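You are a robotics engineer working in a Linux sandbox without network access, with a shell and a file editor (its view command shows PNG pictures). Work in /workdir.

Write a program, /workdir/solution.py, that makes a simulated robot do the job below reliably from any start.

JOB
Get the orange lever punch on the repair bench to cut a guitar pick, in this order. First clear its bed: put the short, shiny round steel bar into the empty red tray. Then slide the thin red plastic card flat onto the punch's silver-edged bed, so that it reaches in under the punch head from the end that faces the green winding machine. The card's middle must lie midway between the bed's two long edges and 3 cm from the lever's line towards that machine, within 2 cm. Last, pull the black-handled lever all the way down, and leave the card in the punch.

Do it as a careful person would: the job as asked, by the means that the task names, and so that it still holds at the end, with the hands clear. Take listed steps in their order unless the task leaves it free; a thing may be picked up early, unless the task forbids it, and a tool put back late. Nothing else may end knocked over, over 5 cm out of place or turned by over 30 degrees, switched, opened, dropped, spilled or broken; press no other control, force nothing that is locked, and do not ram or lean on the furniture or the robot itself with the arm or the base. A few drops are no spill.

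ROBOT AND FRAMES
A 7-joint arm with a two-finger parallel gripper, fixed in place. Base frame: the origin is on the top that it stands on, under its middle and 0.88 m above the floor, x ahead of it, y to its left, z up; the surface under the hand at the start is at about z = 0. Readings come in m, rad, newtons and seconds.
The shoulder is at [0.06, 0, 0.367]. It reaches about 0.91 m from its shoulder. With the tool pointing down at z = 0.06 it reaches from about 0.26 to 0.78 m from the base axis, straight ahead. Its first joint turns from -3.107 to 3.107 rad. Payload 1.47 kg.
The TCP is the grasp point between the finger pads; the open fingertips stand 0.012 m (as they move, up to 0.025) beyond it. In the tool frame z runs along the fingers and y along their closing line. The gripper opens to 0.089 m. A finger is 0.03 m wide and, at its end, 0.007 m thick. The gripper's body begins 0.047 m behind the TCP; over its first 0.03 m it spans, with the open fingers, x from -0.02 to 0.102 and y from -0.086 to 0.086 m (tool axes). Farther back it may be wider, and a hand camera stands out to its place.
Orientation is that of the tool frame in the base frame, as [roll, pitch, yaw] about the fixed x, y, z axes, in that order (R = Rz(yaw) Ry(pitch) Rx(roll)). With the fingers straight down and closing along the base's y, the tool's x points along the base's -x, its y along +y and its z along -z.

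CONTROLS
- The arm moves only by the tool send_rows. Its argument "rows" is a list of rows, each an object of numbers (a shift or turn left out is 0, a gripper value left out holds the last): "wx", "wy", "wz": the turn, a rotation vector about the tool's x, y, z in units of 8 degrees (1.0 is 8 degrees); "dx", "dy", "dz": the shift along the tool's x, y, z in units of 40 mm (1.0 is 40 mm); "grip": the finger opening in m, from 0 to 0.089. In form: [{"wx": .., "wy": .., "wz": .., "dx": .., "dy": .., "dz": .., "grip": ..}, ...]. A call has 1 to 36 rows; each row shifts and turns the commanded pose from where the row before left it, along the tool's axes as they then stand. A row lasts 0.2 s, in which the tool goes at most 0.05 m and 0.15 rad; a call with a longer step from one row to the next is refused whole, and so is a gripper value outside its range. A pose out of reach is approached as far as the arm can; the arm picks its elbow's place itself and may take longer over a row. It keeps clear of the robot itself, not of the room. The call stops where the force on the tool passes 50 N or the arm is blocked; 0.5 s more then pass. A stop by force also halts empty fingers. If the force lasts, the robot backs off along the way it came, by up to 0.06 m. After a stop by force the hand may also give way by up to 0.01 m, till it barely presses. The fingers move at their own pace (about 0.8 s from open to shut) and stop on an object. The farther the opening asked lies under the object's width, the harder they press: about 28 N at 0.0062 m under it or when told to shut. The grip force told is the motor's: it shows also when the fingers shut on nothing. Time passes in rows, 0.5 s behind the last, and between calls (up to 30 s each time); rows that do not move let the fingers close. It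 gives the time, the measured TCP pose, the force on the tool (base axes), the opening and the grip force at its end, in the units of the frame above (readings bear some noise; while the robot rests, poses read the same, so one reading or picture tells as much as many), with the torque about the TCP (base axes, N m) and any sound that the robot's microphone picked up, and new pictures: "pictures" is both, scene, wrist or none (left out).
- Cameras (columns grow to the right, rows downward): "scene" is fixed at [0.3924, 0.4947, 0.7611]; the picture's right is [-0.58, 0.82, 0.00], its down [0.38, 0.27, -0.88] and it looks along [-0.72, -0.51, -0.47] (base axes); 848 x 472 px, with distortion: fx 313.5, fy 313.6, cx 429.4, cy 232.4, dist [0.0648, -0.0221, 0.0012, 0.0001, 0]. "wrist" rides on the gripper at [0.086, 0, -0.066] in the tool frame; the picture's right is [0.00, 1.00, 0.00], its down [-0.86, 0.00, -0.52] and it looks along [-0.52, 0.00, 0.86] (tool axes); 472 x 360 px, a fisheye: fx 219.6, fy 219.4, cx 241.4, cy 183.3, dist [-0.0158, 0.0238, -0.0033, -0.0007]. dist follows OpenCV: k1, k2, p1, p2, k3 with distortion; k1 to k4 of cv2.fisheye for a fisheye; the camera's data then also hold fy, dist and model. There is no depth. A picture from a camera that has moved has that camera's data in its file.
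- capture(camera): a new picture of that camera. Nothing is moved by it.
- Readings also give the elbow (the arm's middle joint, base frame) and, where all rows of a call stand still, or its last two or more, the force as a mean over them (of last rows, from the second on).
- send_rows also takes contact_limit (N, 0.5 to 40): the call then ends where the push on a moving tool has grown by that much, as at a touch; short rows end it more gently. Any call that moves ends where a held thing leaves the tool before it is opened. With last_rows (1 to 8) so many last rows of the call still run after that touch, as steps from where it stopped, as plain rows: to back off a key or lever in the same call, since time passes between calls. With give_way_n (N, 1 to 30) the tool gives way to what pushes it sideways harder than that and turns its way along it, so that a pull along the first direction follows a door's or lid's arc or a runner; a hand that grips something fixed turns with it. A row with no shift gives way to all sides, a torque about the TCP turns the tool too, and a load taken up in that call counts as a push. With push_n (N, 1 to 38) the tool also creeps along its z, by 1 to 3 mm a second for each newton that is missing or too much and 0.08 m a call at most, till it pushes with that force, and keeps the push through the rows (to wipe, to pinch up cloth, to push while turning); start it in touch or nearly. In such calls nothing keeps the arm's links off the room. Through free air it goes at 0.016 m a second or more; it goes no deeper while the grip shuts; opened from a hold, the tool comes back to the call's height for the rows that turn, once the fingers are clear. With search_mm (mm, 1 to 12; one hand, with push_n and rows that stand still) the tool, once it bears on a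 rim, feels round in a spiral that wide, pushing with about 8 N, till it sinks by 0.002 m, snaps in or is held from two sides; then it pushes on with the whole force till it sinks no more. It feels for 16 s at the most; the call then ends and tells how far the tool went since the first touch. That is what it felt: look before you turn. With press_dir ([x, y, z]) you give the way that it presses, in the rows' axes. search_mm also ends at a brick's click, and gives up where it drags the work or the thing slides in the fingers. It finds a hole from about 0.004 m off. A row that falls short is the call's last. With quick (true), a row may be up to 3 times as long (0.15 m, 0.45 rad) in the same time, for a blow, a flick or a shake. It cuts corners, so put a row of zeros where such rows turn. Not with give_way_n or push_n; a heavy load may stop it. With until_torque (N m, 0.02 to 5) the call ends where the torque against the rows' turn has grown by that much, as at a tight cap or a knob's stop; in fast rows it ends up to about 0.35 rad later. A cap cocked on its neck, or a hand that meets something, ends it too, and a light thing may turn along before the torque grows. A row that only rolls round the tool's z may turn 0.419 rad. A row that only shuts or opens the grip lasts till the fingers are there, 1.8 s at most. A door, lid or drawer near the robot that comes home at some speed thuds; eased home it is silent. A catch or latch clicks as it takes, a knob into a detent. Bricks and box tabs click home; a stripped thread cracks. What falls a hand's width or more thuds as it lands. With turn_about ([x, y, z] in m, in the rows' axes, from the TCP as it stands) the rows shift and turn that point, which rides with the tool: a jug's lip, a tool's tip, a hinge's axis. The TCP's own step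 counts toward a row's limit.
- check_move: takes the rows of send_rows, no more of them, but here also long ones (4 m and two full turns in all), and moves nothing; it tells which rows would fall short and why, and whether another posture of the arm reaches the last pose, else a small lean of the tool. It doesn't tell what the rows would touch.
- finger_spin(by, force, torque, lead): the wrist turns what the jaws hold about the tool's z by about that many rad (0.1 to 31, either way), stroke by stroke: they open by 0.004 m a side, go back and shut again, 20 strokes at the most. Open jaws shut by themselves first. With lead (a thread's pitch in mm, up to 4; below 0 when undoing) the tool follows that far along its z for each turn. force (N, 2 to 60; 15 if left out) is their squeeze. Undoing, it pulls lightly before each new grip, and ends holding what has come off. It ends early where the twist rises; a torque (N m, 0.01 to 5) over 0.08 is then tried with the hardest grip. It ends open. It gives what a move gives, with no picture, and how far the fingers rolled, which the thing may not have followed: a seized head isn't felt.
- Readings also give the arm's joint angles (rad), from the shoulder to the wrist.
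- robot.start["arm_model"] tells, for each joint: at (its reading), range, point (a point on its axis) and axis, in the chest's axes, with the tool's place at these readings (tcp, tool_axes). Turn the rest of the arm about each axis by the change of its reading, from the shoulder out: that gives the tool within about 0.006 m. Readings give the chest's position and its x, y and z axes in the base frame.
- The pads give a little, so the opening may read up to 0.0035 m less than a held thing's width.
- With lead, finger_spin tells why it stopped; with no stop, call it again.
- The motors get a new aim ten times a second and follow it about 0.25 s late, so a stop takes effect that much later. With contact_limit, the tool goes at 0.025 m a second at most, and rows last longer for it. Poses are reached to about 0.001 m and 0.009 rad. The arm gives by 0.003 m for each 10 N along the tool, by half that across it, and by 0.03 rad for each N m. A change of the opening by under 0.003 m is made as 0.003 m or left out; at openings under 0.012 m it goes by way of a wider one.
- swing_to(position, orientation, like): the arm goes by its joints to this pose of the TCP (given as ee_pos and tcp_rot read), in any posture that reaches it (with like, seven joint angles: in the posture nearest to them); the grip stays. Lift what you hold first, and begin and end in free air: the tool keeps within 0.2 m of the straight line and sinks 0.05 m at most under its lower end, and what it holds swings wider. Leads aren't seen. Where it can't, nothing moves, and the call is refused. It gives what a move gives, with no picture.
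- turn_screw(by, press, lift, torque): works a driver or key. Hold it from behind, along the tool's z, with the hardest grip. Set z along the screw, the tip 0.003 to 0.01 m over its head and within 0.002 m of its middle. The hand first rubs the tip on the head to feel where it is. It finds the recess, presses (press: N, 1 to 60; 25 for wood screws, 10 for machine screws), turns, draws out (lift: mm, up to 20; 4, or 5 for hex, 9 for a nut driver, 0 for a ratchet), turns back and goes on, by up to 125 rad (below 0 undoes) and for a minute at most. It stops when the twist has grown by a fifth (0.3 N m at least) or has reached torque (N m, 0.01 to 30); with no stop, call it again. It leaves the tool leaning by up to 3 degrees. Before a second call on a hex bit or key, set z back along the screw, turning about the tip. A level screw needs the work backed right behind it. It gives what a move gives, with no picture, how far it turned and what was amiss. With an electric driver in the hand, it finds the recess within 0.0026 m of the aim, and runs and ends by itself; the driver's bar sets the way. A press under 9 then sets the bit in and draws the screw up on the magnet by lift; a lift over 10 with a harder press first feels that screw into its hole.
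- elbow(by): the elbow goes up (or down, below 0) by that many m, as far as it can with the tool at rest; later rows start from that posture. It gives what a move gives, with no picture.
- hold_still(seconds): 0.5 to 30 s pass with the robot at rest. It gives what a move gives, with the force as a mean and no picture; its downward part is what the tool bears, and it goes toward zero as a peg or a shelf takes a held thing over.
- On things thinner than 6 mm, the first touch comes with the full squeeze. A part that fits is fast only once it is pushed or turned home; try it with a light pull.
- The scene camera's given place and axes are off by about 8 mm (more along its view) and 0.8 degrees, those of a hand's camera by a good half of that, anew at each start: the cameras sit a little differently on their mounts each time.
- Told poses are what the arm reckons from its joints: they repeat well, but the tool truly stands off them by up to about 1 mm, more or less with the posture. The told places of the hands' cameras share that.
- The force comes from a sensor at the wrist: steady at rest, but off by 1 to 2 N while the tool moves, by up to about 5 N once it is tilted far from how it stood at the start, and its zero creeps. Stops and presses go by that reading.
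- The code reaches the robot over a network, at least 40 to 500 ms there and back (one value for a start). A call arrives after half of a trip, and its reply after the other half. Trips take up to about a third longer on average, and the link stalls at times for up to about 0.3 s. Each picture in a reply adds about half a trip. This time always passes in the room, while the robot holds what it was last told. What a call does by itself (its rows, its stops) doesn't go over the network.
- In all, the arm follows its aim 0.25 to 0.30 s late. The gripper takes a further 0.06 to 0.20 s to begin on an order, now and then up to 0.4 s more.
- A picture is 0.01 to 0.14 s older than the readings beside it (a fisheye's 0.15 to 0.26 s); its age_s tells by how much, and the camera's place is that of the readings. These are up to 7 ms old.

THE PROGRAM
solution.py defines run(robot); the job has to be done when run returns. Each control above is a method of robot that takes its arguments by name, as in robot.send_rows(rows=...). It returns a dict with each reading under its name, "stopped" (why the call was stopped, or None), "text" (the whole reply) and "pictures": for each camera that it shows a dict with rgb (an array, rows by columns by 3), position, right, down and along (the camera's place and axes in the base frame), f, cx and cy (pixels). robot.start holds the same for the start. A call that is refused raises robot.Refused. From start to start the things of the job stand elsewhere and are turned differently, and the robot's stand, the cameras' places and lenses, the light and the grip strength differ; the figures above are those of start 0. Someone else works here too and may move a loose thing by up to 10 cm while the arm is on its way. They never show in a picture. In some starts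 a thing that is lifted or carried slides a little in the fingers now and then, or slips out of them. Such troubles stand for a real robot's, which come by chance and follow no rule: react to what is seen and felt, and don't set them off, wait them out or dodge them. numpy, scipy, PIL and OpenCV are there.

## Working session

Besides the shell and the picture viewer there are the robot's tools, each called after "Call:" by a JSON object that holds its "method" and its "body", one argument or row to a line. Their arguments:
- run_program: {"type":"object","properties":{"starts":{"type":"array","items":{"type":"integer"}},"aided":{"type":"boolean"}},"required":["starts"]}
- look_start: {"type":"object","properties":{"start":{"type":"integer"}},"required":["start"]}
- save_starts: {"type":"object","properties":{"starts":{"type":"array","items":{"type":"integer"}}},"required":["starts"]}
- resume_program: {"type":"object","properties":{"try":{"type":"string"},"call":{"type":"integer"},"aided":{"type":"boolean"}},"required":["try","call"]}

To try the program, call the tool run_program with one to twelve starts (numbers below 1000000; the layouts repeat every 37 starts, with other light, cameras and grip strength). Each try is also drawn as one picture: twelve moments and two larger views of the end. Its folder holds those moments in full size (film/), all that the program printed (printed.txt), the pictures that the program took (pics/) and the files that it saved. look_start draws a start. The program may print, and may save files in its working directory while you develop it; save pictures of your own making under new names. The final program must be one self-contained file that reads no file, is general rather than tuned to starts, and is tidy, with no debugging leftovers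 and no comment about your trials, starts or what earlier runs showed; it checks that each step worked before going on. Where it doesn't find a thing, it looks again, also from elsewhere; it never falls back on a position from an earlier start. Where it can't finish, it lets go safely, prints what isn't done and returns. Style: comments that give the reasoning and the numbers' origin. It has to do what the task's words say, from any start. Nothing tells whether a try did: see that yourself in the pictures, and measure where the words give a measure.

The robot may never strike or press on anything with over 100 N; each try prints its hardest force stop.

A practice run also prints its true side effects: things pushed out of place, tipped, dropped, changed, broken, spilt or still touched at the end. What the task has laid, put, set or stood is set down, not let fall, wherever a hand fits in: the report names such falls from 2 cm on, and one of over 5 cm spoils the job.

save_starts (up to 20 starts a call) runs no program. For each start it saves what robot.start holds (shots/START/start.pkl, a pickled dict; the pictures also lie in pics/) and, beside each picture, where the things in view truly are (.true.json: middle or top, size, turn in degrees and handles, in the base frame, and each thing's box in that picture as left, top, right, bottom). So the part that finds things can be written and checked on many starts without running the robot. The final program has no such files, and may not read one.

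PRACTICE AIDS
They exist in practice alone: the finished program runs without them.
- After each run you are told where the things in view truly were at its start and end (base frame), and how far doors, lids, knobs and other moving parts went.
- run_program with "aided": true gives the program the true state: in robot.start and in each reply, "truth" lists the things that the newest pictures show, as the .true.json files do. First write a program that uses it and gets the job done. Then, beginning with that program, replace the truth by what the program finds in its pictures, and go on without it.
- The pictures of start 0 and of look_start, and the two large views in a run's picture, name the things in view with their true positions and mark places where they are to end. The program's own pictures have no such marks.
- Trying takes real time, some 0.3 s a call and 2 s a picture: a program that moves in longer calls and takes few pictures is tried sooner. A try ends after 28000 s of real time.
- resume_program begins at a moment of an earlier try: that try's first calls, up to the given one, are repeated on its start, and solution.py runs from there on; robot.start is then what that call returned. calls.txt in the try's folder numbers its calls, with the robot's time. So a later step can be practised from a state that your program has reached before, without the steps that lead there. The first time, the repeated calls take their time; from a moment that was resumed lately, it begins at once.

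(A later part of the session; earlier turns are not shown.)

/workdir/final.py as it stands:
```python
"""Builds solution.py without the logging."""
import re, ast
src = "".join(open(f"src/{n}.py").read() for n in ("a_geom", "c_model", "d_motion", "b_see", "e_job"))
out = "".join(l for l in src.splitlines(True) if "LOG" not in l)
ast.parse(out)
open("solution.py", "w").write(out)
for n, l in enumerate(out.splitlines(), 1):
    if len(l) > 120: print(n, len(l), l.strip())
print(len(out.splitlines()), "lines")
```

```bash
cd /workdir && ls && ls runs | tail -20 && ./py final.py && wc -l solution.py && grep -n "LOG\|import " solution.py
```

```text
c1.py
c2.py
c3.py
crop.py
ed.py
env.py
f2.py
f3.py
f4.py
f7.py
fake.py
final.py
k1.py
k2.py
k3.py
k4.py
k5.py
k6.py
k7.py
kin.py
lg.sh
lib0.py
log.txt
m1.py
m2.py
m3.py
mk.sh
p1.py
p2.py
p3.py
p4.py
p5.py
par.sh
pics
pt.py
py
rp.py
runs
sheet.py
shots
solution.py
src
src_bak1
src_bak2
src_bak3
src_bak4
start0
tab.py
v
030_start324
030_start325
030_start326
030_start327
030_start328
030_start329
030_start330
030_start331
030_start332
030_start333
030_start334
030_start335
031_start329
031_start332
031_start336
031_start337
031_start338
031_start339
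031_start340
031_start342
1373 lines
1373 solution.py
8:from collections import namedtuple
9:from contextlib import suppress
10:from itertools import product
12:import cv2
13:import numpy as np
14:from scipy.optimize import least_squares
15:from scipy.spatial.transform import Rotation
```

```bash
cd /workdir && sed -n 1,460p solution.py
```

```text
"""Cut a guitar pick with the lever punch: the bar into the tray, the card onto the bed, the lever down.

The punch is found in the first pictures and then measured with the hand's camera. The room is
modelled as boxes round it, and every grip and every long move is chosen against that model.
Each loose thing is looked at just before it is touched and again after it has been let go,
because it may have been moved or have slipped. Units are m, rad and N unless said otherwise.
"""
from collections import namedtuple
from contextlib import suppress
from itertools import product

import cv2
import numpy as np
from scipy.optimize import least_squares
from scipy.spatial.transform import Rotation

UP = np.array([0.0, 0.0, 1.0])


class Trouble(Exception):
    """A step that could not be done."""


def fail(reason):
    raise Trouble(reason)


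# ---------------------------------------------------------------- geometry

def unit(v):
    v = np.asarray(v, float)
    return v / np.linalg.norm(v, axis=-1, keepdims=True)


def turn(axis, angle):
    return Rotation.from_rotvec(unit(axis) * angle).as_matrix()


def heading(angle):
    return np.array([np.cos(angle), np.sin(angle), 0.0])


def wrap(angle, period=2 * np.pi):
    return (angle + period / 2) % period - period / 2


def tool_axes(z, y):
    """Tool orientation with the fingers along z, closing as nearly as can be along y."""
    z = unit(z)
    y = unit(y - z * np.dot(y, z))
    return np.column_stack([np.cross(y, z), y, z])


class Place:
    """Where a thing lies: the point under its middle, and its turn about the vertical."""

    def __init__(self, x, y, yaw, floor=0.0):
        self.origin = np.array([x, y, floor])
        self.yaw = yaw
        self.axes = turn(UP, yaw)

    def to_base(self, local):
        return self.origin + np.asarray(local, float) @ self.axes.T

    def to_local(self, point):
        return (np.asarray(point, float) - self.origin) @ self.axes

    def near(self, other, shift, angle):
        """Whether two oblong things lie alike."""
        return np.linalg.norm(self.origin - other.origin) < shift and abs(wrap(self.yaw - other.yaw, np.pi)) < angle


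# ---------------------------------------------------------------- the robot's shape and the room's

def finger_reach(gap):
    """How far the fingertips stand beyond the TCP. Each finger rides on a 55 mm link,
    which gives the 12 mm (open) to 25 mm of the gripper's data."""
    return np.sqrt(0.055 ** 2 - (gap / 2 - 0.009) ** 2) - 0.030


def hand_balls(gap):
    """The hand as balls (x, y, z, radius) in the tool frame, sized from its pictures."""
    tip, balls = finger_reach(gap), []
    for side in (-1, 1):
        for out, back, r in ((0.0035, 0.004, 0.004), (0.0035, 0.012, 0.004), (0.006, 0.023, 0.006),
                             (0.008, 0.035, 0.008), (0.014, 0.047, 0.012), (0.031, 0.063, 0.013)):
            balls += [(x * min(0.011, 0.019 - r), side * (gap / 2 + out), tip - back, r) for x in (-1, 0, 1)]
        balls.append((0, side * (gap / 4 + 0.031), tip / 2 - 0.076, 0.013))
        for x in (-0.010, 0.010):
            balls += [(x, side * y, -0.056, 0.012) for y in (0.010, 0.026, 0.041)]
        balls += [(0, side * 0.029, -0.075, 0.027), (0, side * 0.021, -0.100, 0.034),
                  (0, side * 0.012, -0.130, 0.040)]
        balls += [(0.088, side * 0.008, -0.078, 0.022), (-0.045, side * 0.010, -0.108, 0.024)]
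    balls += [(0.060, 0, -0.100, 0.016), (0, 0, -0.170, 0.058), (0, 0, -0.210, 0.048), (0, 0, -0.245, 0.050)]
    return np.array(balls)


def carried(balls, tcp, axes):
    """Balls of the tool frame in the base frame, for one pose or many."""
    centres = np.asarray(tcp)[..., None, :] + balls[:, :3] @ np.swapaxes(axes, -1, -2)
    return np.concatenate([centres, np.broadcast_to(balls[:, 3:], centres[..., :1].shape)], -1)


class Arm:
    """Kinematics from robot.start["arm_model"]; all methods take many postures at once."""

    def __init__(self, start):
        model, chest = start["arm_model"], np.array(start["chest axes"]).T
        self.rest = np.array(model["at"])
        self.low, self.high = np.array(model["range"]).T
        self.points = start["chest position"] + np.array(model["point"]) @ chest.T
        self.axes = unit(np.array(model["axis"]) @ chest.T)
        self.tcp = start["chest position"] + chest @ model["tcp"]
        self.tool = Rotation.from_matrix(chest @ np.array(model["tool_axes"]).T).as_matrix()

    def forward(self, q):
        """TCP, tool axes, and each joint's point and axis."""
        q = np.atleast_2d(q)
        rot, shift, points, axes = np.tile(np.eye(3), (len(q), 1, 1)), np.zeros((len(q), 3)), [], []
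        for point, axis, angle in zip(self.points, self.axes, (q - self.rest).T):
            points.append(rot @ point + shift)
            axes.append(rot @ axis)
            rot = rot @ Rotation.from_rotvec(angle[:, None] * axis).as_matrix()
            shift = points[-1] - rot @ point
        return rot @ self.tcp + shift, rot @ self.tool, np.stack(points, 1), np.stack(axes, 1)

    def solve(self, position, axes, seeds, rounds=40):
        """Damped least squares from each seed: the postures, and which of them reach the pose."""
        q = np.array(np.atleast_2d(seeds), float)
        for _ in range(rounds):
            tcp, tool, points, joint_axes = self.forward(q)
            miss = np.hstack([position - tcp,   # a radian counts as 0.3 m, the length of the hand
                              0.3 * Rotation.from_matrix(axes @ tool.transpose(0, 2, 1)).as_rotvec()])
            reached = np.linalg.norm(miss, axis=1) < 5e-4
            if reached.all():
                break
            jac = np.concatenate([np.cross(joint_axes, tcp[:, None] - points), 0.3 * joint_axes], 2)
            gram = jac.transpose(0, 2, 1) @ jac + 1e-4 * np.eye(6)
            step = (jac @ np.linalg.solve(gram, miss[..., None]))[..., 0]
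            step /= np.maximum(1, np.abs(step).max(1, keepdims=True) / 0.4)
            q = np.clip(q + step, self.low, self.high)
        return q, reached

    def balls(self, q):
        """The links from the upper arm to the wrist as balls (x, y, z, radius)."""
        _, _, points, axes = self.forward(q)
        shoulder, elbow, wrist = points[:, 1], points[:, 3], points[:, 5]
        balls = [((shoulder + elbow) / 2, 0.09)]
        for side in (-1, 1):
            balls += [(elbow + side * 0.05 * axes[:, 3], 0.07),
                      (wrist - 0.27 * axes[:, 4] + side * 0.03 * axes[:, 3], 0.06),
                      (wrist - 0.07 * axes[:, 4] + side * 0.035 * axes[:, 5], 0.05),
                      (wrist + side * 0.04 * axes[:, 5], 0.05)]
        balls += [(wrist - back * axes[:, 4], 0.055) for back in (0.13, 0.2)]
        return np.stack([np.c_[centre, np.full(len(centre), radius)] for centre, radius in balls], 1)

    def joint_room(self, q):
        return np.minimum(q - self.low, self.high - q).min(-1)


# The punch is bolted to the bench, so it and the furniture are given in the punch's own frame:
# origin on the bench under the bed's middle, x along the bed towards the winder, y towards the
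# handle. Boxes are (x0, x1, y0, y1, z0, z1), measured in rectified pictures.
BENCH = (-0.39, 1.50, -0.16, 0.56, -0.04, 0.0)
FOOT = (-0.075, 0.075, -0.14, 0.10, 0.0, 0.010)
BLOCK = (-0.075, 0.075, -0.05, 0.04, 0.0, 0.040)
RIM = (-0.074, 0.074, -0.032, 0.032, 0.043, 0.043)   # the middle of the silver edge's top
RECESS = (-0.072, 0.072, -0.0305, 0.0305)           # inside the silver edge
WINDER = (0.165, 0.43, -0.06, 0.08, 0.0, 0.016)
FURNITURE = {
    "bench": BENCH, "foot": FOOT, "bed": BLOCK, "winder foot": WINDER,
    "column": (-0.02, 0.02, -0.13, -0.05, 0.0, 0.125),
    "winder": (0.26, 0.39, -0.04, 0.06, 0.0, 0.135),
    "crank": (0.205, 0.26, -0.005, 0.025, 0.075, 0.152),
    "wall": (-1.50, 1.50, -0.50, -0.16, -0.10, 1.50),
    "window sill": (-0.20, 1.20, -0.30, -0.10, 0.31, 0.355),
    "record shelf": (-1.20, -0.30, -0.16, 0.16, 0.36, 0.40),
    "turntable": (-0.90, -0.43, -0.16, 0.35, -0.20, -0.015),
    "sponge": (0.16, 0.24, 0.165, 0.275, 0.0, 0.033),
    "tuner": (0.39, 0.53, 0.135, 0.245, 0.0, 0.045),
    "dauber and dish": (0.13, 0.30, 0.46, 0.53, 0.0, 0.06),
    "odds and ends": BENCH[:5] + (0.030,),   # small things lie about: long moves pass over them all
}
# The raised lever as rods (y0, z0, y1, z1, radius) in the plane x = 0.
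LEVER = {
    "lever arm": (-0.11, 0.13, 0.01, 0.13, 0.0125),
    "punch head": (0.008, 0.125, 0.026, 0.091, 0.012),
    "lever rod": (0.01, 0.13, 0.105, 0.172, 0.008),
    "handle": (0.105, 0.172, 0.182, 0.207, 0.015),
}
PIVOT = np.array([0.0, -0.09, 0.13])
STROKE = np.radians(27)   # from the raised lever to its stop
STAND = (-0.14, 0.145, -0.135, 0.20, 0.0, 0.10)   # the plate that carries the arm, in the base frame
# The loose things about their own middles, lying on z = 0; their sizes too are from pictures.
BAR = (-0.035, 0.035, -0.011, 0.011, 0.0, 0.020)
TRAY = (-0.065, 0.065, -0.05, 0.05, 0.0, 0.030)
CARD = (-0.043, 0.043, -0.0275, 0.0275, 0.0, 0.001)
TIN = (-0.033, 0.033, -0.033, 0.033, 0.0, 0.021)
TRAY_WALL = 0.004   # its floor is as thick


def box_distance(points, box):
    """Negative inside the box."""
    beyond = [np.abs(points[..., axis] - (low + high) / 2) - (high - low) / 2
              for axis, (low, high) in enumerate(zip(box[::2], box[1::2]))]
    return np.sqrt(sum(np.maximum(part, 0) ** 2 for part in beyond)) + np.minimum(np.maximum.reduce(beyond), 0)


def rod_distance(points, a, b):
    along = np.clip((points - a) @ (b - a) / np.dot(b - a, b - a), 0, 1)
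    return np.linalg.norm(points - a - along[..., None] * (b - a), axis=-1)


def inset(points, box):
    """How far inside the box's outline the points lie, seen from above."""
    return -box_distance(np.asarray(points), box[:4])


def corners(box):
    """The four lower corners."""
    return np.array([(x, y, box[4]) for x in box[:2] for y in box[2:4]])


class Room:
    """What stands around the punch, and how far balls (x, y, z, radius) are from it."""

    def __init__(self, punch):
        self.punch, self.tray, self.tin = punch, None, None

    def gaps(self, balls):
        """For each obstacle, the least gap to any of the balls."""
        centres = balls[..., :3]
        local = self.punch.to_local(centres)
        gaps = {name: box_distance(local, box) for name, box in FURNITURE.items()}
        for name, (y0, z0, y1, z1, radius) in LEVER.items():
            gaps[name] = rod_distance(local, np.array([0, y0, z0]), np.array([0, y1, z1])) - radius
        gaps["stand"] = box_distance(centres, STAND)
        if self.tin:
            gaps["tin"] = box_distance(self.tin.to_local(centres), TIN)
        if self.tray:
            inside = self.tray.to_local(centres)
            gaps["tray"] = np.hypot(np.maximum(np.abs(inset(inside, TRAY) - TRAY_WALL / 2) - TRAY_WALL / 2, 0),
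                                    np.maximum(inside[..., 2] - TRAY[5], 0))
        return {name: (gap - balls[..., 3]).min(-1) for name, gap in gaps.items()}

    def floor(self, points):
        """The height of what a thing at each of these points lies on."""
        in_tray = inset(self.tray.to_local(points), TRAY) > 0 if self.tray else False
        local, boxes = self.punch.to_local(points), (BLOCK, FOOT, WINDER)
        return np.select([in_tray] + [inset(local, box) > 0 for box in boxes], [TRAY_WALL] + [box[5] for box in boxes])

    def vacant(self, points):
        """Whether to look for a loose thing at each of these points: on the bench, but not at the wall's
        grey foot or among the tools beyond the winder, which would pass for steel."""
        area = BENCH[0], WINDER[1], BENCH[2] + 0.035, BENCH[3]
        return (inset(self.punch.to_local(points), area) > 0) & (inset(points, STAND) < 0)

    def lever_balls(self):
        balls = []
        for y0, z0, y1, z1, radius in LEVER.values():
            line = np.linspace([0, y0, z0], [0, y1, z1], int(np.hypot(y1 - y0, z1 - z0) / radius) + 2)
            balls += [(*point, radius) for point in self.punch.to_base(line)]
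        return np.array(balls)


# ---------------------------------------------------------------- moving

DRAWN_IN = np.array([-0.6, 0.0, 1.6, 0.0, 1.8])   # joints 2 to 6 with the elbow over the base and the hand high


def between(poses, count):
    """Poses (tcp, axes, ...) joined by straight moves, count to a move: arrays of TCPs and of axes."""
    tcps, axes = [poses[0][0]], [poses[0][1]]
    for (here, here_axes, *_), (there, there_axes, *_) in zip(poses, poses[1:]):
        spin = Rotation.from_matrix(here_axes.T @ there_axes).as_rotvec()
        for share in np.arange(1, count + 1) / count:
            tcps.append(here + share * (there - here))
            axes.append(here_axes @ Rotation.from_rotvec(share * spin).as_matrix())
    return np.array(tcps), np.array(axes)


class Hand:
    """Moves the arm: short straight moves by rows, long ones by checked paths of the joints."""

    def __init__(self, robot):
        self.robot, self.now = robot, robot.start
        self.arm, self.room = Arm(robot.start), None
        self.aim = self.tcp, self.axes   # the commanded pose, from which rows start
        self.opening = self.gap
        self.load = np.zeros((0, 4))     # balls of the held thing, in the tool frame
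        self.margin = 0.04               # kept from things on long moves, until the room is well measured
        self.random = np.random.default_rng(0)
        # Elbow-up seeds keep the arm in one family of postures through the job.
        self.seeds = self.random.uniform([-1.0, -0.2, -1.2, 1.6, -1.2, 0.9, -2.8], [1.0, 1.1, 1.2, 2.5, 1.2, 1.8, 2.8],
                                         (40, 7))

    tcp = property(lambda self: np.array(self.now["ee_pos"]))
    axes = property(lambda self: Rotation.from_euler("xyz", self.now["tcp_rot"]).as_matrix())
    joints = property(lambda self: np.array(self.now["joint angles"]))
    force = property(lambda self: np.array(self.now["ft_force"]))
    gap = property(lambda self: self.now["finger_gap"])

    @property
    def holding(self):
        """Shut fingers read 0 when empty and 1.2 mm on the card."""
        return self.opening == 0 and self.gap > 0.0005

    def take(self, reply, touch=False):
        """Note a move's reply. Returns whether it ended at a touch; any other stop is trouble."""
        self.now = reply
        if reply["stopped"]:
            self.aim = self.tcp, self.axes
            if not (touch and "as much as was asked" in reply["stopped"]):
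                raise Trouble(reply["stopped"])
        return bool(reply["stopped"])

    def follow(self, poses, speed=0.12, **options):
        """Go through poses (tcp, axes[, opening]) at that speed in m/s. Returns whether it ended at a touch."""
        rows, (here, axes) = [], self.aim
        for target, target_axes, *opening in poses:
            spin = Rotation.from_matrix(axes.T @ target_axes).as_rotvec()
            # A row lasts 0.2 s; a radian of turn counts as 0.3 m, the length of the hand.
            count = int(max(np.linalg.norm(target - here), 0.3 * np.linalg.norm(spin)) / (0.2 * speed)) + 1
            self.opening = opening[0] if opening else self.opening
            for _ in range(count):
                shift = axes.T @ (target - here) / count
                values = [*(shift / 0.04), *(spin / count / np.radians(8)), self.opening]
                rows.append(dict(zip(("dx", "dy", "dz", "wx", "wy", "wz", "grip"), map(float, values))))
                axes = axes @ Rotation.from_rotvec(spin / count).as_matrix()
            here = target
        self.aim = here, axes
        for first in range(0, len(rows), 36):   # the most that a call takes
            if self.take(self.robot.send_rows(rows=rows[first:first + 36], **options), "contact_limit" in options):
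                return True
        if "push_n" in options:   # the tool has crept off the commanded pose
            self.aim = self.tcp, self.axes
        return False

    def shift(self, by, speed=0.12, **options):
        return self.follow([(self.aim[0] + by, self.aim[1])], speed, **options)

    def grip(self, opening):
        if opening != self.opening or opening == 0:
            self.opening = opening
            self.take(self.robot.send_rows(rows=[{"grip": float(opening)}]))

    def balls(self, opening=None):
        """The hand and what it holds, in the tool frame."""
        return np.vstack([hand_balls(self.gap if opening is None else opening), self.load])

    def leeway(self, poses, balls, skip=()):
        """The least gap between the room and these balls of the tool on straight moves through the poses."""
        gaps = self.room.gaps(carried(balls, *between(poses, 4)))
        gaps["crank"] = gaps["crank"] - 0.008   # it turns at the lightest touch
        return min(gap.min() for name, gap in gaps.items() if name not in skip and name != "odds and ends")

    def gaps(self, q, hand=True):
        """The gap to each obstacle (rows) in each posture (columns)."""
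        balls = self.arm.balls(q)
        if hand:
            balls = np.concatenate([balls, carried(self.balls(), *self.arm.forward(q)[:2])], 1)
        return np.array(list(self.room.gaps(balls).values()))

    def posture(self, poses):
        """The posture for the first pose from which the others follow best, and its cost (inf if none)."""
        target, q = poses[0][0] - self.arm.points[0], self.seeds.copy()
        q[:, 0] += np.arctan2(target[1], target[0]) - 0.5 * q[:, 2]
        q[0] = self.joints
        first, cost = None, np.zeros(len(q))
        for target, axes, *_ in poses:
            q, reached = self.arm.solve(target, axes, q)
            first = q if first is None else first
            gap, room = self.gaps(q, hand=False).min(0), self.arm.joint_room(q)
            # Links near to things, joints near their ends and a twisted arm all count against a posture.
            strain = (60 * np.maximum(0, 0.05 - gap) + 8 * np.maximum(0, 0.45 - room)
                      + 0.4 * q[:, 2] ** 2 + 0.15 * q[:, 4] ** 2)
            cost = np.maximum(cost, np.where(reached & (gap > 0.01) & (room > 0.12), strain, np.inf))
        cost = cost + 0.15 * np.linalg.norm(first - self.joints, axis=1)
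        return first[np.argmin(cost)], cost.min()

    def choose(self, options, plan):
        """The cheapest plan (cost, poses, ...) for the options (cost, ...), or None. plan(...) gives None or
        a plan, to whose cost the option's and the posture's are added. Options are tried while they can win.
        Costs are on one scale throughout: 1 is about as bad as 12 mm less room than is wanted."""
        best, tried = None, 0
        for cost, *option in sorted(options, key=lambda option: option[0]):
            least = best[0] if best else np.inf
            if cost > least or tried >= (25 if best else 80):
                break
            more, *result = plan(*option) or (np.inf,)
            if cost + more < least:
                cost, tried = cost + more + self.posture(result[0])[1], tried + 1
                if cost < least:
                    best = (cost, *result)
        return best

    def route(self, goal):
        """Corners of a path of the joints to the goal that keeps clear of the room, or None."""
        start, margin = self.joints, self.margin
        ends = self.gaps(np.array([start, goal])) - 0.002

        def line(a, b, step):
            return np.linspace(a, b, int(np.abs(b - a).max() / step) + 2)

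        def advance(a, b):
            """b, or the last posture on the way to it that keeps the margin from everything;
            near the ends little more is asked than they have themselves."""
            q = line(a, b, 0.03)
            wanted = np.minimum(ends[:, :1] + 0.04 * np.abs(q - start)[:, :6].max(1),
                                ends[:, 1:] + 0.04 * np.abs(q - goal)[:, :6].max(1))
            clear = (self.gaps(q) >= np.minimum(margin, wanted)).all(0)
            return b if clear.all() else q[max(0, np.argmin(clear) - 2)]

        def grow(tree, target):
            """A tree is a list of paths from its root; the nearest is led on towards the target."""
            path = tree[np.argmin(np.linalg.norm(np.array([path[-1] for path in tree]) - target, axis=1))]
            tree.append(path + [advance(path[-1], target)])
            return tree[-1]

        def shortened(path):
            stops, corners = [q for a, b in zip(path, path[1:]) for q in line(a, b, 0.2)[1:]], path[:1]
            while stops:
                far = next((n for n in range(len(stops) - 1, 0, -1) if advance(corners[-1], stops[n]) is stops[n]), 0)
                corners, stops = corners + [stops[far]], stops[far + 1:]
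            return corners

        if advance(start, goal) is goal:
            return [goal]
        # Two trees grow from the ends towards postures that hold the hand above or beside the direct
        # way, turned much as on it. Low and near ones come first; a drawn-in arm and a smaller margin last.
        trees = [[start]], [[goal]]
        for effort in np.linspace(0, 1, 12):
            margin = self.margin - 0.024 * max(0, effort - 0.5)
            targets = start + np.clip(self.random.uniform(-0.3, 1.3, (120, 1)), 0, 1) * (goal - start)
            tcp, axes, _, _ = self.arm.forward(targets)
            tcp += self.random.normal(0, 0.06 + 0.06 * effort, tcp.shape)
            tcp[:, 2] += self.random.uniform(0, 0.06 + 0.3 * effort, 120) - 0.03
            axes = Rotation.from_rotvec(self.random.normal(0, 0.1 + 0.25 * effort, tcp.shape)).as_matrix() @ axes
            targets, _ = self.arm.solve(tcp, axes, targets, rounds=8)
            drawn = np.clip(self.random.random((40, 1)) * (3 * effort - 0.8), 0, 1)
            targets[::3, 1:6] += drawn * (DRAWN_IN - targets[::3, 1:6])
            for number, target in enumerate(targets[self.arm.joint_room(targets) > 0.1]):
                one = grow(trees[number % 2], target)
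                other = grow(trees[1 - number % 2], one[-1])
                if other[-1] is one[-1]:
                    path = one + other[-2::-1] if number % 2 else other + one[-2::-1]   # from the goal back
                    return shortened(shortened(path)[::-1])[1:]
        return None

    def travel(self, poses):
        """Go to the first pose, in a posture that suits the poses after it. A held thing may slip out, so
        it takes the way of several that is shortest, lowest and most over the bench."""
        def risk(route):
            tcps = self.arm.forward(np.vstack([np.linspace(a, b, 8) for a, b in zip([self.joints] + route, route)]))[0]
            astray = inset(self.room.punch.to_local(tcps[1:]), BENCH) < 0.03
            return np.linalg.norm(np.diff(tcps, axis=0), axis=1) @ (1 + 3 * astray) + 2 * tcps[:, 2].max()

        goal, cost = self.posture(poses)
        if not np.isfinite(cost):
            raise Trouble("a pose is out of reach")
```

```bash
cd /workdir && sed -n 461,900p solution.py
```

```text
        routes = [route for _ in range(4 if self.holding else 1) if (route := self.route(goal))]
        for corner in min(routes or fail("no clear way for the arm"), key=risk):
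            # Short swings, so that the arm's own path is the one that was checked.
            for q in np.linspace(self.joints, corner, int(np.abs(corner - self.joints)[:6].max() / 0.7) + 2)[1:]:
                tcps, axes, _, _ = self.arm.forward(np.linspace(self.joints, q, 7)[1:])
                try:
                    reply = self.robot.swing_to(position=tcps[-1].tolist(), like=q.tolist(),
                                                orientation=Rotation.from_matrix(axes[-1]).as_euler("xyz").tolist())
                except self.robot.Refused:   # rows take the tool the same way, and pick the elbow's place themselves
                    self.follow(list(zip(tcps, axes)))
                else:
                    self.aim = tcps[-1], axes[-1]
                    self.take(reply)


# ---------------------------------------------------------------- seeing

class View:
    """A picture with its camera. mount corrects the camera's place (shift and turn in its own
    axes), cast its colours; hidden are balls (x, y, z, radius) that block the view."""

    def __init__(self, picture, mount=np.zeros(6), cast=np.zeros(3), hidden=np.zeros((0, 4))):
        self.picture, self.hidden = picture, hidden
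        self.centre, self.axes = self.pose(mount)
        # Ratios of the colours do not change with brightness; adding 8 calms the grain in the dark.
        self.colour = np.log(cv2.GaussianBlur(np.float32(picture["rgb"]), (0, 0), 0.7) + 8) - np.float32(cast)
        red, green, blue = np.moveaxis(self.colour, 2, 0)
        self.warmth = red - blue                            # steel 0.1, wood 0.7, orange and red 1.3
        self.redness = red - green - np.abs(green - blue)   # green -0.6, wood -0.1, orange 0, red 0.9

    def pose(self, mount):
        axes = np.array([self.picture[name] for name in ("right", "down", "along")])
        return self.picture["position"] + mount[:3] @ axes, Rotation.from_rotvec(mount[3:]).as_matrix() @ axes

    def sample(self, image, points):
        """The image's values at a 2-D array of points; NaN where the camera cannot see them."""
        camera, k = self.picture, self.picture["dist"]
        rays = unit(points - self.centre)
        x, y, z = np.moveaxis(rays @ self.axes.T, -1, 0)
        angle = np.arccos(np.clip(z, -1, 1))
        if camera["model"] == "fisheye":
            scale = angle * np.polyval([k[3], k[2], k[1], k[0], 1], angle ** 2) / (np.hypot(x, y) + 1e-9)
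            x, y = x * scale, y * scale
        else:
            x, y = x / np.maximum(z, 0.1), y / np.maximum(z, 0.1)
            r2 = x * x + y * y
            scale = np.polyval([k[4], k[1], k[0], 1], r2)
            x, y = (x * scale + 2 * k[2] * x * y + k[3] * (r2 + 2 * x * x),
                    y * scale + 2 * k[3] * x * y + k[2] * (r2 + 2 * y * y))
        values = cv2.remap(np.float32(image), np.float32(camera["f"] * x + camera["cx"]),
                           np.float32(camera["fy"] * y + camera["cy"]), cv2.INTER_LINEAR, borderValue=np.nan)
        unseen = angle > 1.04   # the fisheye's image circle; the other lens model folds back beyond it
        for ball in self.hidden:
            way = ball[:3] - self.centre
            if way @ way > (1.5 * ball[3]) ** 2:
                unseen |= rays @ way > np.sqrt(way @ way - ball[3] ** 2)
        values[unseen] = np.nan
        return values


def grid(place, xs, ys, height):
    """Points of a level plane; sampling a View at them gives a map of that plane."""
    x, y = np.meshgrid(xs, ys)
    return place.to_base(np.stack([x, y, np.full_like(x, height)], -1))


def search(chart, points, boxes, yaws, allowed=True):
    """Slide and turn a pattern over a chart (values at a grid of points along the base's axes, NaN
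    for unseen). The pattern is boxes (sign, box); each scores its mean less that of a frame round it.
    Returns the best Place among the allowed points, and its score."""
    step, chart = points[0, 1, 0] - points[0, 0, 0], np.nan_to_num(chart)
    size = int(1.6 * max(np.hypot(np.abs(box[:2]).max(), np.abs(box[2:4]).max()) for _, box in boxes) / step) + 1
    offsets = step * np.arange(-size, size + 1)
    best = None, -np.inf
    for yaw in yaws:
        local, kernel = grid(Place(0, 0, -yaw), offsets, offsets, 0)[..., :2], 0
        for sign, (x0, x1, y0, y1, *_) in boxes:
            out = (np.abs(2 * local - [x0 + x1, y0 + y1]) / [x1 - x0, y1 - y0]).max(-1)
            inside, frame = out < 1, (out >= 1) & (out < 1.6)
            kernel = kernel + sign * (inside / inside.sum() - frame / frame.sum())
        score = cv2.filter2D(chart, -1, np.float32(kernel), borderType=cv2.BORDER_CONSTANT) * allowed
        at = np.unravel_index(np.argmax(score), score.shape)
        if score[at] > best[1]:
            best = Place(*points[at][:2], yaw), score[at]
    return best


def outline(box, place, eye):
    """Points and outward normals round a box's outline from the eye: the lower edge of the sides
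    that face it, the upper edge of the others."""
    points, normals, eye = [], [], place.to_local(eye)
    for axis in (0, 1):
        for end, normal in zip(box[2 * axis:2 * axis + 2], (-np.eye(3)[axis], np.eye(3)[axis])):
            for along in np.arange(box[2 - 2 * axis] + 0.004, box[3 - 2 * axis] - 0.003, 0.003):
                point = np.array([along, along, box[5]])
                point[axis] = end
                point[2] = box[4] if (eye - point) @ normal > 0 else box[5]
                points.append(point)
                normals.append(normal)
    return np.array(points), np.array(normals)


def fit(start, marks, reach, mount, calibrate=False):
    """Fit a Place to edges in pictures, and if asked the camera's mount too. marks are (view, image,
    box, line): the image falls outwards across the box's outline, or with line dips on it.
    Returns the Place, the mount, and the share of the outlines on which the marks were found."""
    numbers = np.r_[start.origin[:2], start.yaw, mount]
    free, floor = 9 if calibrate else 3, start.origin[2]
    # Unseen edges leave things as they were told; the mount is told to about 4 mm and 0.5 degrees.
    told, doubt = np.r_[numbers[:3], np.zeros(6)], np.r_[reach, reach, 0.2, np.repeat([0.004, 0.009], 3)]
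    for span in (reach, reach / 2, 0.003):
        # Along each normal, in steps of 0.5 mm: a step is taken over 3 mm, a line against 4 mm each side.
        place, found, offsets = Place(*numbers[:3], floor), [], np.arange(-span - 0.004, span + 0.0041, 0.0005)
        for view, image, box, line in marks:
            view.centre, view.axes = view.pose(numbers[3:])
            points, normals = outline(box, place, view.centre)
            across = view.sample(image, place.to_base(points[:, None] + offsets[:, None] * normals[:, None]))
            strength = np.nan_to_num((across[:, :-16] + across[:, 16:]) / 2 - across[:, 8:-8] if line
                                     else across[:, 5:-11] - across[:, 11:-5])
            seen = strength.max(1) > 0.1
            spots = place.to_base(points + offsets[8 + strength.argmax(1), None] * normals)
            found.append((view, (spots[seen] - view.centre) @ view.axes.T, points[seen], normals[seen], len(seen)))

        def misses(guess):
            guess, result = np.r_[guess, numbers[free:]], []
            for view, rays, points, normals, _ in found:
                centre, axes = view.pose(guess[3:])
                rays = rays @ axes
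                spots = centre + rays * ((floor + points[:, 2] - centre[2]) / rays[:, 2])[:, None]
                result.append(((Place(*guess[:3]).to_local(spots) - points) * normals).sum(1))
            return np.concatenate(result + [0.0005 * (guess - told) / doubt])

        numbers[:free] = least_squares(misses, numbers[:free], loss="cauchy", f_scale=span / 5, x_scale=0.01).x
    share = (np.abs(misses(numbers[:free])[:-9]) < 0.0015).sum() / sum(entry[-1] for entry in found)
    return Place(*numbers[:3], floor), numbers[3:], share


def soft(values, low, high):
    """-0.5 at low, 0.5 at high: no evidence is 0, and a perfect match scores 1."""
    return np.clip((values - low) / (high - low), 0, 1) - 0.5


def find_punch(views):
    """Roughly where the punch stands, and how surely: an orange oblong with the winder's green one beside it."""
    points = grid(Place(0, 0, 0), np.arange(-0.5, 1.1, 0.008), np.arange(-1.0, 1.0, 0.008), 0.02)
    chart = 0
    for view in views:
        warmth, redness = view.sample(view.warmth, points), view.sample(view.redness, points)
        warmth -= np.nanpercentile(warmth, 70)   # most of what is seen is wood, and the rest colder
        chart += np.nan_to_num(np.clip(warmth, 0, 0.4) * (redness < 0.4) - np.clip(-0.2 - redness, 0, 0.3))
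    return search(chart, points, [(1, FOOT), (-1, WINDER)], np.radians(np.arange(0, 360, 3)))


class Eyes:
    """Takes pictures with the hand's camera and finds the loose things in them."""

    def __init__(self, hand):
        self.hand, self.mount, self.cast, self.last = hand, np.zeros(6), np.zeros(3), None
        self.card_touched = False   # till then the tin is wherever the card is

    def view(self, wide=False):
        """A picture from where the hand is; with wide, empty fingers first open out of its way."""
        hand = self.hand
        if not hand.holding:
            hand.grip(max(hand.opening, wide * 0.08))
        picture = hand.robot.capture(camera="wrist")["pictures"]["wrist"]
        hidden = np.vstack([carried(hand.balls(), hand.tcp, hand.axes), hand.room.lever_balls()])
        self.last = View(picture, self.mount, self.cast, hidden + [0, 0, 0, 0.002])
        return self.last

    def balance(self, view):
        """Take the colour cast from the bench in front of the punch, which is to read (150, 112, 72)."""
        points = grid(self.hand.room.punch, np.arange(-0.2, 0.3, 0.01), np.arange(0.11, 0.45, 0.01), 0)
        wood = np.nanmedian(view.sample(view.colour, points).reshape(-1, 3), 0)
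        self.cast = self.cast + wood - np.log(np.array([150.0, 112.0, 72.0]) + 8)

    def locate(self, view, image, box, floor, near, reach, least, blanks=()):
        """A box lying on that floor within reach of a point: (how good the match is, Place or None).
        blanks are look-alikes (Place, box) to pass over; a perfect match scores 1, and least is needed."""
        steps = np.arange(-reach, reach, 0.002 if reach < 0.2 else 0.003)
        points = grid(Place(*near[:2], 0), steps, steps, floor + (box[4] + box[5]) / 2)
        chart = view.sample(image, points)
        for place, blank in blanks:
            chart[inset(place.to_local(points), blank) > -0.008] = np.nan
        room = self.hand.room
        allowed = room.vacant(points) & ((room.floor(points) == BLOCK[5]) == (floor == BLOCK[5]))
        place, score = search(chart, points, [(1, box)], np.radians(np.arange(0, 180, 6)), allowed)
        place.origin[2] = floor
        place, _, share = fit(place, [(view, image, box, False)], 0.008, self.mount)
        return (score + 0.3 * share, place) if score > least else (0, None)

    def tray(self, view, near, reach):
        """Seen from the side or in part, the nearly square tray matches across its length too; so both
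        ways are fitted, and more than two of its sides have to agree."""
        red = soft(view.redness, 0.1, 0.5)
        if rough := self.locate(view, red, TRAY, 0.0, near, reach + TRAY[1], 0.45)[1]:
            fits = [fit(Place(*rough.origin[:2], rough.yaw + angle), [(view, red, TRAY, False)], 0.03, self.mount)
                    for angle in (0, np.pi / 2)]
            tray, _, share = max(fits, key=lambda result: result[2])
            return tray if share > 0.5 else None

    def card(self, view, near, reach):
        """The card's size in the picture tells whether it lies on the bench, the tin or the bed."""
        room = self.hand.room

        def borne(card):
            if card.origin[2] == TIN[5]:
                return not (self.card_touched and room.tin) or inset(room.tin.to_local(card.origin), TIN) > 0
            return card.origin[2] <= room.floor(card.origin)

        for red in (soft(view.redness, 0.1, 0.5), soft(view.redness, 0.0, 0.22)):   # a glare turns it pink
            found = [self.locate(view, red, CARD, floor, near, reach, 0.55, [(room.tray, TRAY)])
                     for floor in (0.0, TIN[5], BLOCK[5])]
            if found := [(score, card) for score, card in found if card and borne(card)]:
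                card = max(found, key=lambda match: match[0])[1]
                card.origin[2] = card.origin[2] or room.floor(card.origin)
                return card

    def bar(self, view, near, reach):
        """Steel is colder than what it lies on, wood or paint, and not green or blue. The bar's flanks
        mirror its surroundings, so it shows as a strip near its top."""
        room, strip = self.hand.room, (-0.034, 0.034, -0.01, 0.01, 0.015, 0.015)
        around = np.maximum(cv2.medianBlur(np.uint8(np.clip(view.warmth, 0, 2) * 100), 61) / 100, 0.7)
        steel = np.where(view.redness > -0.4, soft(1 - view.warmth / around, 0.25, 0.75), -0.5)
        blanks = [(room.punch, FURNITURE[name]) for name in ("winder", "tuner", "dauber and dish", "wall")]
        # On the bed the lever may hide a third of it, but nothing else looks like it there.
        found = [self.locate(view, steel, strip, floor, near, reach, least, blanks)
                 for floor, least in ((TRAY_WALL, 0.6), (BLOCK[5], 0.45))]
        bar = max(found, key=lambda match: match[0])[1]
        if bar:
            bar.origin[2] = room.floor(bar.origin)
        return bar

    def tray_unmoved(self, view):
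        """Whether what shows of the tray's outline is red 6 mm inside and not 6 mm outside."""
        tray = self.hand.room.tray
        points, normals = outline(TRAY, tray, view.centre)
        inner, outer = view.sample(soft(view.redness, 0.1, 0.5),
                                   tray.to_base([points - 0.006 * normals, points + 0.006 * normals]))
        steps = (inner - outer)[np.isfinite(inner - outer)]
        return len(steps) > 30 and np.mean(steps > 0.4) > 0.7


# ---------------------------------------------------------------- the job

CAMERA = np.array([0.086, 0.0, -0.066])   # in the tool frame
FLOORS = ("bench", "foot", "bed", "winder foot")
# 30 mm from the lever's line is asked for, but from 29 mm on the card's end rides up on the silver edge.
CARD_GOAL = np.array([0.023, 0.0, BLOCK[5]])
BAR_BALLS = np.array([(x, 0, 0, 0.012) for x in np.linspace(-0.025, 0.025, 5)])   # about its middle
# A grip on the bar: the tool's place and axes in the bar's frame, the gap, and the bar as balls in the tool's.
Hold = namedtuple("Hold", "tcp axes width balls")


def lip_pose(lip, ahead, slope, gap, side=1):
    """One finger above the other, pointing ahead and down by slope degrees, the lower pad's front
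    edge at lip. The camera is on the left, or with side -1 on the right."""
    axes = tool_axes(ahead * np.cos(np.radians(slope)) - UP * np.sin(np.radians(slope)), side * UP)
    return lip + side * axes[:, 1] * gap / 2 - axes[:, 2] * finger_reach(gap), axes, gap


class Job:
    """The steps of the job. Each raises Trouble where it fails, and can then be begun again."""

    def __init__(self, robot):
        self.robot, self.hand = robot, Hand(robot)
        self.eyes = Eyes(self.hand)
        self.bar = self.card = None   # where each was last known to be
        self.hold = None              # the grip on the bar
        self.misses = 0               # how often the fingers have shut without getting the bar
        self.brink = None             # where at the bench's end a fallen card is to be brought
        self.outlooks = iter((None, 0.0, 1.2, -2.4, 1.2, 1.2))   # turns of the hand for finding the punch

    room = property(lambda self: self.hand.room)
    punch = property(lambda self: self.hand.room.punch)
    card_goal = property(lambda self: Place(*self.punch.to_base(CARD_GOAL)[:2], self.punch.yaw, BLOCK[5]))

    # ---- looking

    def look_from(self, tcp, camera_side, lean=0.0):
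        """A picture from a place in the punch's frame, the fingers down."""
        axes = tool_axes(-UP, np.cross(-UP, camera_side)) @ turn([0, 1, 0], lean)
        self.hand.travel([(self.punch.to_base(tcp), self.punch.axes @ axes)])
        return self.eyes.view(wide=True)

    def overview(self):
        """From over the handle the punch and the bench in front of it are all in the picture."""
        return self.look_from([0.07, 0.20, 0.28], [0, 1, 0], lean=0.25)

    def bed_view(self, end=1):
        """From the bed's end the lever does not hide it."""
        return self.look_from([0.09 * end, 0.02, 0.20], [end, 0, 0])

    def look_at(self, point, anew=False):
        """A picture from above a point, past whatever stands near it, or None; anew, from another side."""
        hand, (x, y, _) = self.hand, (self.eyes.last.centre - point) @ self.punch.axes

        def plan(yaw, back, height):
            side = heading(self.punch.yaw + yaw)
            poses = [(point + back * side + height * UP, tool_axes(-UP, np.cross(-UP, side)))]
            sight = np.linspace([*CAMERA, 0], [-back, 0, height, 0.045], 10)[:-1]
            if hand.leeway(poses, hand.balls(0.08)) > 0.02:
                return 30 * max(0, -hand.leeway(poses, sight, FLOORS + ("tray", "tin"))), poses

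        # Open fingers are looked through; shut ones hide whatever is not well on the camera's side of them.
        stands = (product((-0.05, 0.0), (0.16, 0.22, 0.28)) if hand.holding
                  else product((0.0, 0.05, 0.09, 0.14), (0.16, 0.22)))
        options = [(3 * (back + height) + 2 * anew * max(0, np.cos(yaw - np.arctan2(y, x)) + 0.3), yaw, back, height)
                   for yaw, (back, height) in product(np.radians(np.arange(0, 360, 45)), stands)]
        if best := hand.choose(options, plan):
            hand.travel(best[1])
            return self.eyes.view(wide=True)

    def seek(self, locate, near, name):
        """Find a thing: where it was, then all over the bench."""
        def sight(spot, reach, sides):   # from one side it may be hidden, or lost in a reflection
            for anew in range(sides):
                if (view := self.look_at(spot, anew)) and (found := locate(view, spot, reach)):
                    return found

        around = [self.punch.to_base([x, y, 0]) for x, y in
                  ((0.08, 0), (-0.08, 0), (0.08, 0.2), (-0.13, 0.2), (0.15, 0.38), (0.3, 0.2), (-0.22, 0),
                   (0.17, -0.07), (-0.3, 0.15), (0.35, 0.4))]
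        for spot in [near] + sorted(around, key=lambda spot: np.linalg.norm(spot - near)):
            found = sight(spot, 0.16, 2 if spot is near else 1)
            if found and np.linalg.norm((found.origin - spot)[:2]) > 0.05:   # it is measured best from above
                found = sight(found.origin, 0.08, 2)
            if found:
                return found
        raise Trouble(f"the {name} is nowhere to be seen")

    def first_look(self):
        """The punch's rough place and views of it: from the start, or else from higher up and other sides."""
        hand, pictures = self.hand, self.robot.start["pictures"]
        for angle in self.outlooks:
            if angle is not None:
                # Near the arm's own base and high up the hand is clear of anything on the bench.
                high, axes = 0.33 * unit(hand.tcp * [1, 1, 0]) + 0.53 * UP, hand.axes
                hand.follow([(hand.tcp + 0.03 * UP, axes), (high, axes), (high, turn(UP, angle) @ axes)])
                pictures = {name: self.robot.capture(camera=name)["pictures"][name] for name in ("scene", "wrist")}
            views = [View(pictures["scene"]), View(pictures["wrist"])]
            punch, score = find_punch(views)
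            if score > 0.45:   # one good picture gives about 0.5
                return punch, views
        raise Trouble("the punch is nowhere to be seen")

    def survey(self):
        """Find the punch, from three sides of it how the hand's camera truly sits, then the tray and the card."""
        hand, eyes = self.hand, self.eyes
        punch, (scene, first) = self.first_look()
        hand.room = Room(punch)
        hand.grip(0.04)
        # From afar the arm or a shelf may have hidden part of it, so it is found again before the hand goes near.
        front = self.overview()
        self.room.punch = find_punch([scene, first, View(front.picture)])[0]
        if not self.punch.near(punch, 0.035, 0.12):
            front = self.overview()
        marks = [(view, view.warmth, FOOT, False) for view in (first, front)]
        self.room.punch = fit(self.punch, marks, 0.03, eyes.mount)[0]
        views = [front, self.bed_view(-1), self.bed_view(1)]
        marks = [(view, view.warmth, box, box is RIM) for view in views for box in (FOOT, RIM)]
        self.room.punch, mount, share = fit(self.punch, marks, 0.025, eyes.mount, calibrate=True)
        # About half of the outlines show in these pictures, and the mount is not off by over 2 degrees.
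        if share < 0.4 or np.linalg.norm(mount[3:]) > 0.04:
            raise Trouble("the punch's outline does not fit")
        eyes.mount, hand.margin = mount, 0.025
        eyes.balance(front)
        front, middle = View(front.picture, eyes.mount, eyes.cast, front.hidden), self.punch.to_base([0.05, 0.27, 0])
        self.room.tray = eyes.tray(front, middle, 0.27) or self.seek(eyes.tray, middle, "tray")
        self.note_card(eyes.card(front, middle, 0.33) or self.seek(eyes.card, middle, "card"))
        self.bar = self.card_goal   # it lies somewhere on the bed, and is looked for there first

    def note_card(self, card):
        """The tin is hidden under the card, which lies on its middle until the fingers have moved it."""
        if card.origin[2] == TIN[5] and not self.eyes.card_touched:
            self.room.tin = Place(*card.origin[:2], card.yaw)
        self.card = card

    # ---- sliding things

    def drag(self, start, end, push, above=0.008):
        """Touch a thing in one pose, and take it along to the other with that many newtons on it:
        the fingers grip it better than what it lies on does. They feel for it from that far above."""
        hand = self.hand
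        hand.follow([(start[0] + above * UP, start[1])], 0.06)
        reading = max(1.0, push + hand.force[2])   # the sensor's zero changes with the hand's tilt
        if not hand.shift(-(above + 0.008) * UP, 0.015, contact_limit=2):
            raise Trouble("the fingers found nothing to slide")
        rise = (hand.tcp[2] - start[0][2]) * UP
        hand.follow([hand.aim, hand.aim, (end[0] + rise, end[1])], 0.02,
                    push_n=reading, press_dir=(hand.axes.T @ -UP).tolist())
        hand.shift(0.012 * UP, 0.06)

    def slide(self, place, goal, box, push, above=0.008):
        """Slide and turn a thing to a Place nearby, under one edge of the shut fingertips.
        Returns whether there was room for it."""
        hand = self.hand
        goal = Place(*goal.origin[:2], place.yaw + wrap(goal.yaw - place.yaw, np.pi), place.origin[2])
        # A round thing is touched a little behind its top, so that the fingers cannot slip off in front.
        behind = -0.2 * box[5] * np.sign(place.to_local(goal.origin)[1])

        def plan(offset, yaw, slope, roll):
            axes = lip_pose(0, heading(yaw), slope, 0)[1] @ turn(UP, roll)
            edge = axes @ [*(-np.sign(axes[2, :2].round(2)) * [0.015, 0.007]), finger_reach(0)]   # the lowest
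            start, end = ((at.to_base([offset, behind, box[5]] - edge), at.axes @ axes) for at in (place, goal))
            poses = [(start[0] - 0.03 * start[1][:, 2] + above * UP, start[1]), (start[0] + above * UP, start[1]),
                     start, end, (end[0] + 0.012 * UP, end[1])]
            if (leeway := hand.leeway(poses, hand_balls(0), FLOORS)) > 0.003:
                leeway = min(leeway, hand.leeway(poses[2:4], hand_balls(0)) + 0.008)
                if leeway > 0.003:
                    return 80 * max(0, 0.012 - leeway), poses

        # The long edge steers a thing best.
        options = [(20 * abs(offset) + 0.2 * abs(np.sin(yaw)) + 0.01 * abs(slope - 60) + 0.5 * abs(np.sin(roll)),
                    offset, yaw, slope, roll)
                   for offset, yaw, slope, roll
                   in product(np.arange(-2, 3) * box[1] / 3, np.radians(np.arange(0, 360, 30)),
                              (25, 35, 45, 52, 60, 75), np.radians([0, 90, 180, 270]))]
        _, poses = hand.choose(options, plan) or (None, None)
        if poses:
            hand.grip(0)
            hand.travel(poses)
            self.drag(*poses[2:4], push, above)
        return bool(poses)

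    # ---- the bar

    def bar_grasp(self):
        """The best grip on the bar, across it or end to end, leaning as the lever demands both here and
        at the tray. A grip across it may be twisted against it: the pads turn the bar as they shut.
        Returns cost, poses (before, at, and lifting), opening, Hold and whether the grip is poor; or None."""
        hand, bar, rests = self.hand, self.bar, {}
        local, on_bed = self.punch.to_local(bar.origin), bar.origin[2] == BLOCK[5]
        spare = BAR[5] / 2 - (0.0045 if on_bed else 0.002)   # the fingers pass over the 3 mm silver edge

        def plan(endwise, twist, offset, roll, pitch, side):
            held = turn(UP, bar.yaw + twist)
            closing, pads = (held[:, 0], held[:, 1]) if endwise else (held[:, 1], held[:, 0])
            width = 2 * BAR[1 if endwise else 3]
            opening = 0.087 if endwise else width / np.cos(twist) + 0.03 * np.tan(abs(twist)) + 0.016
```

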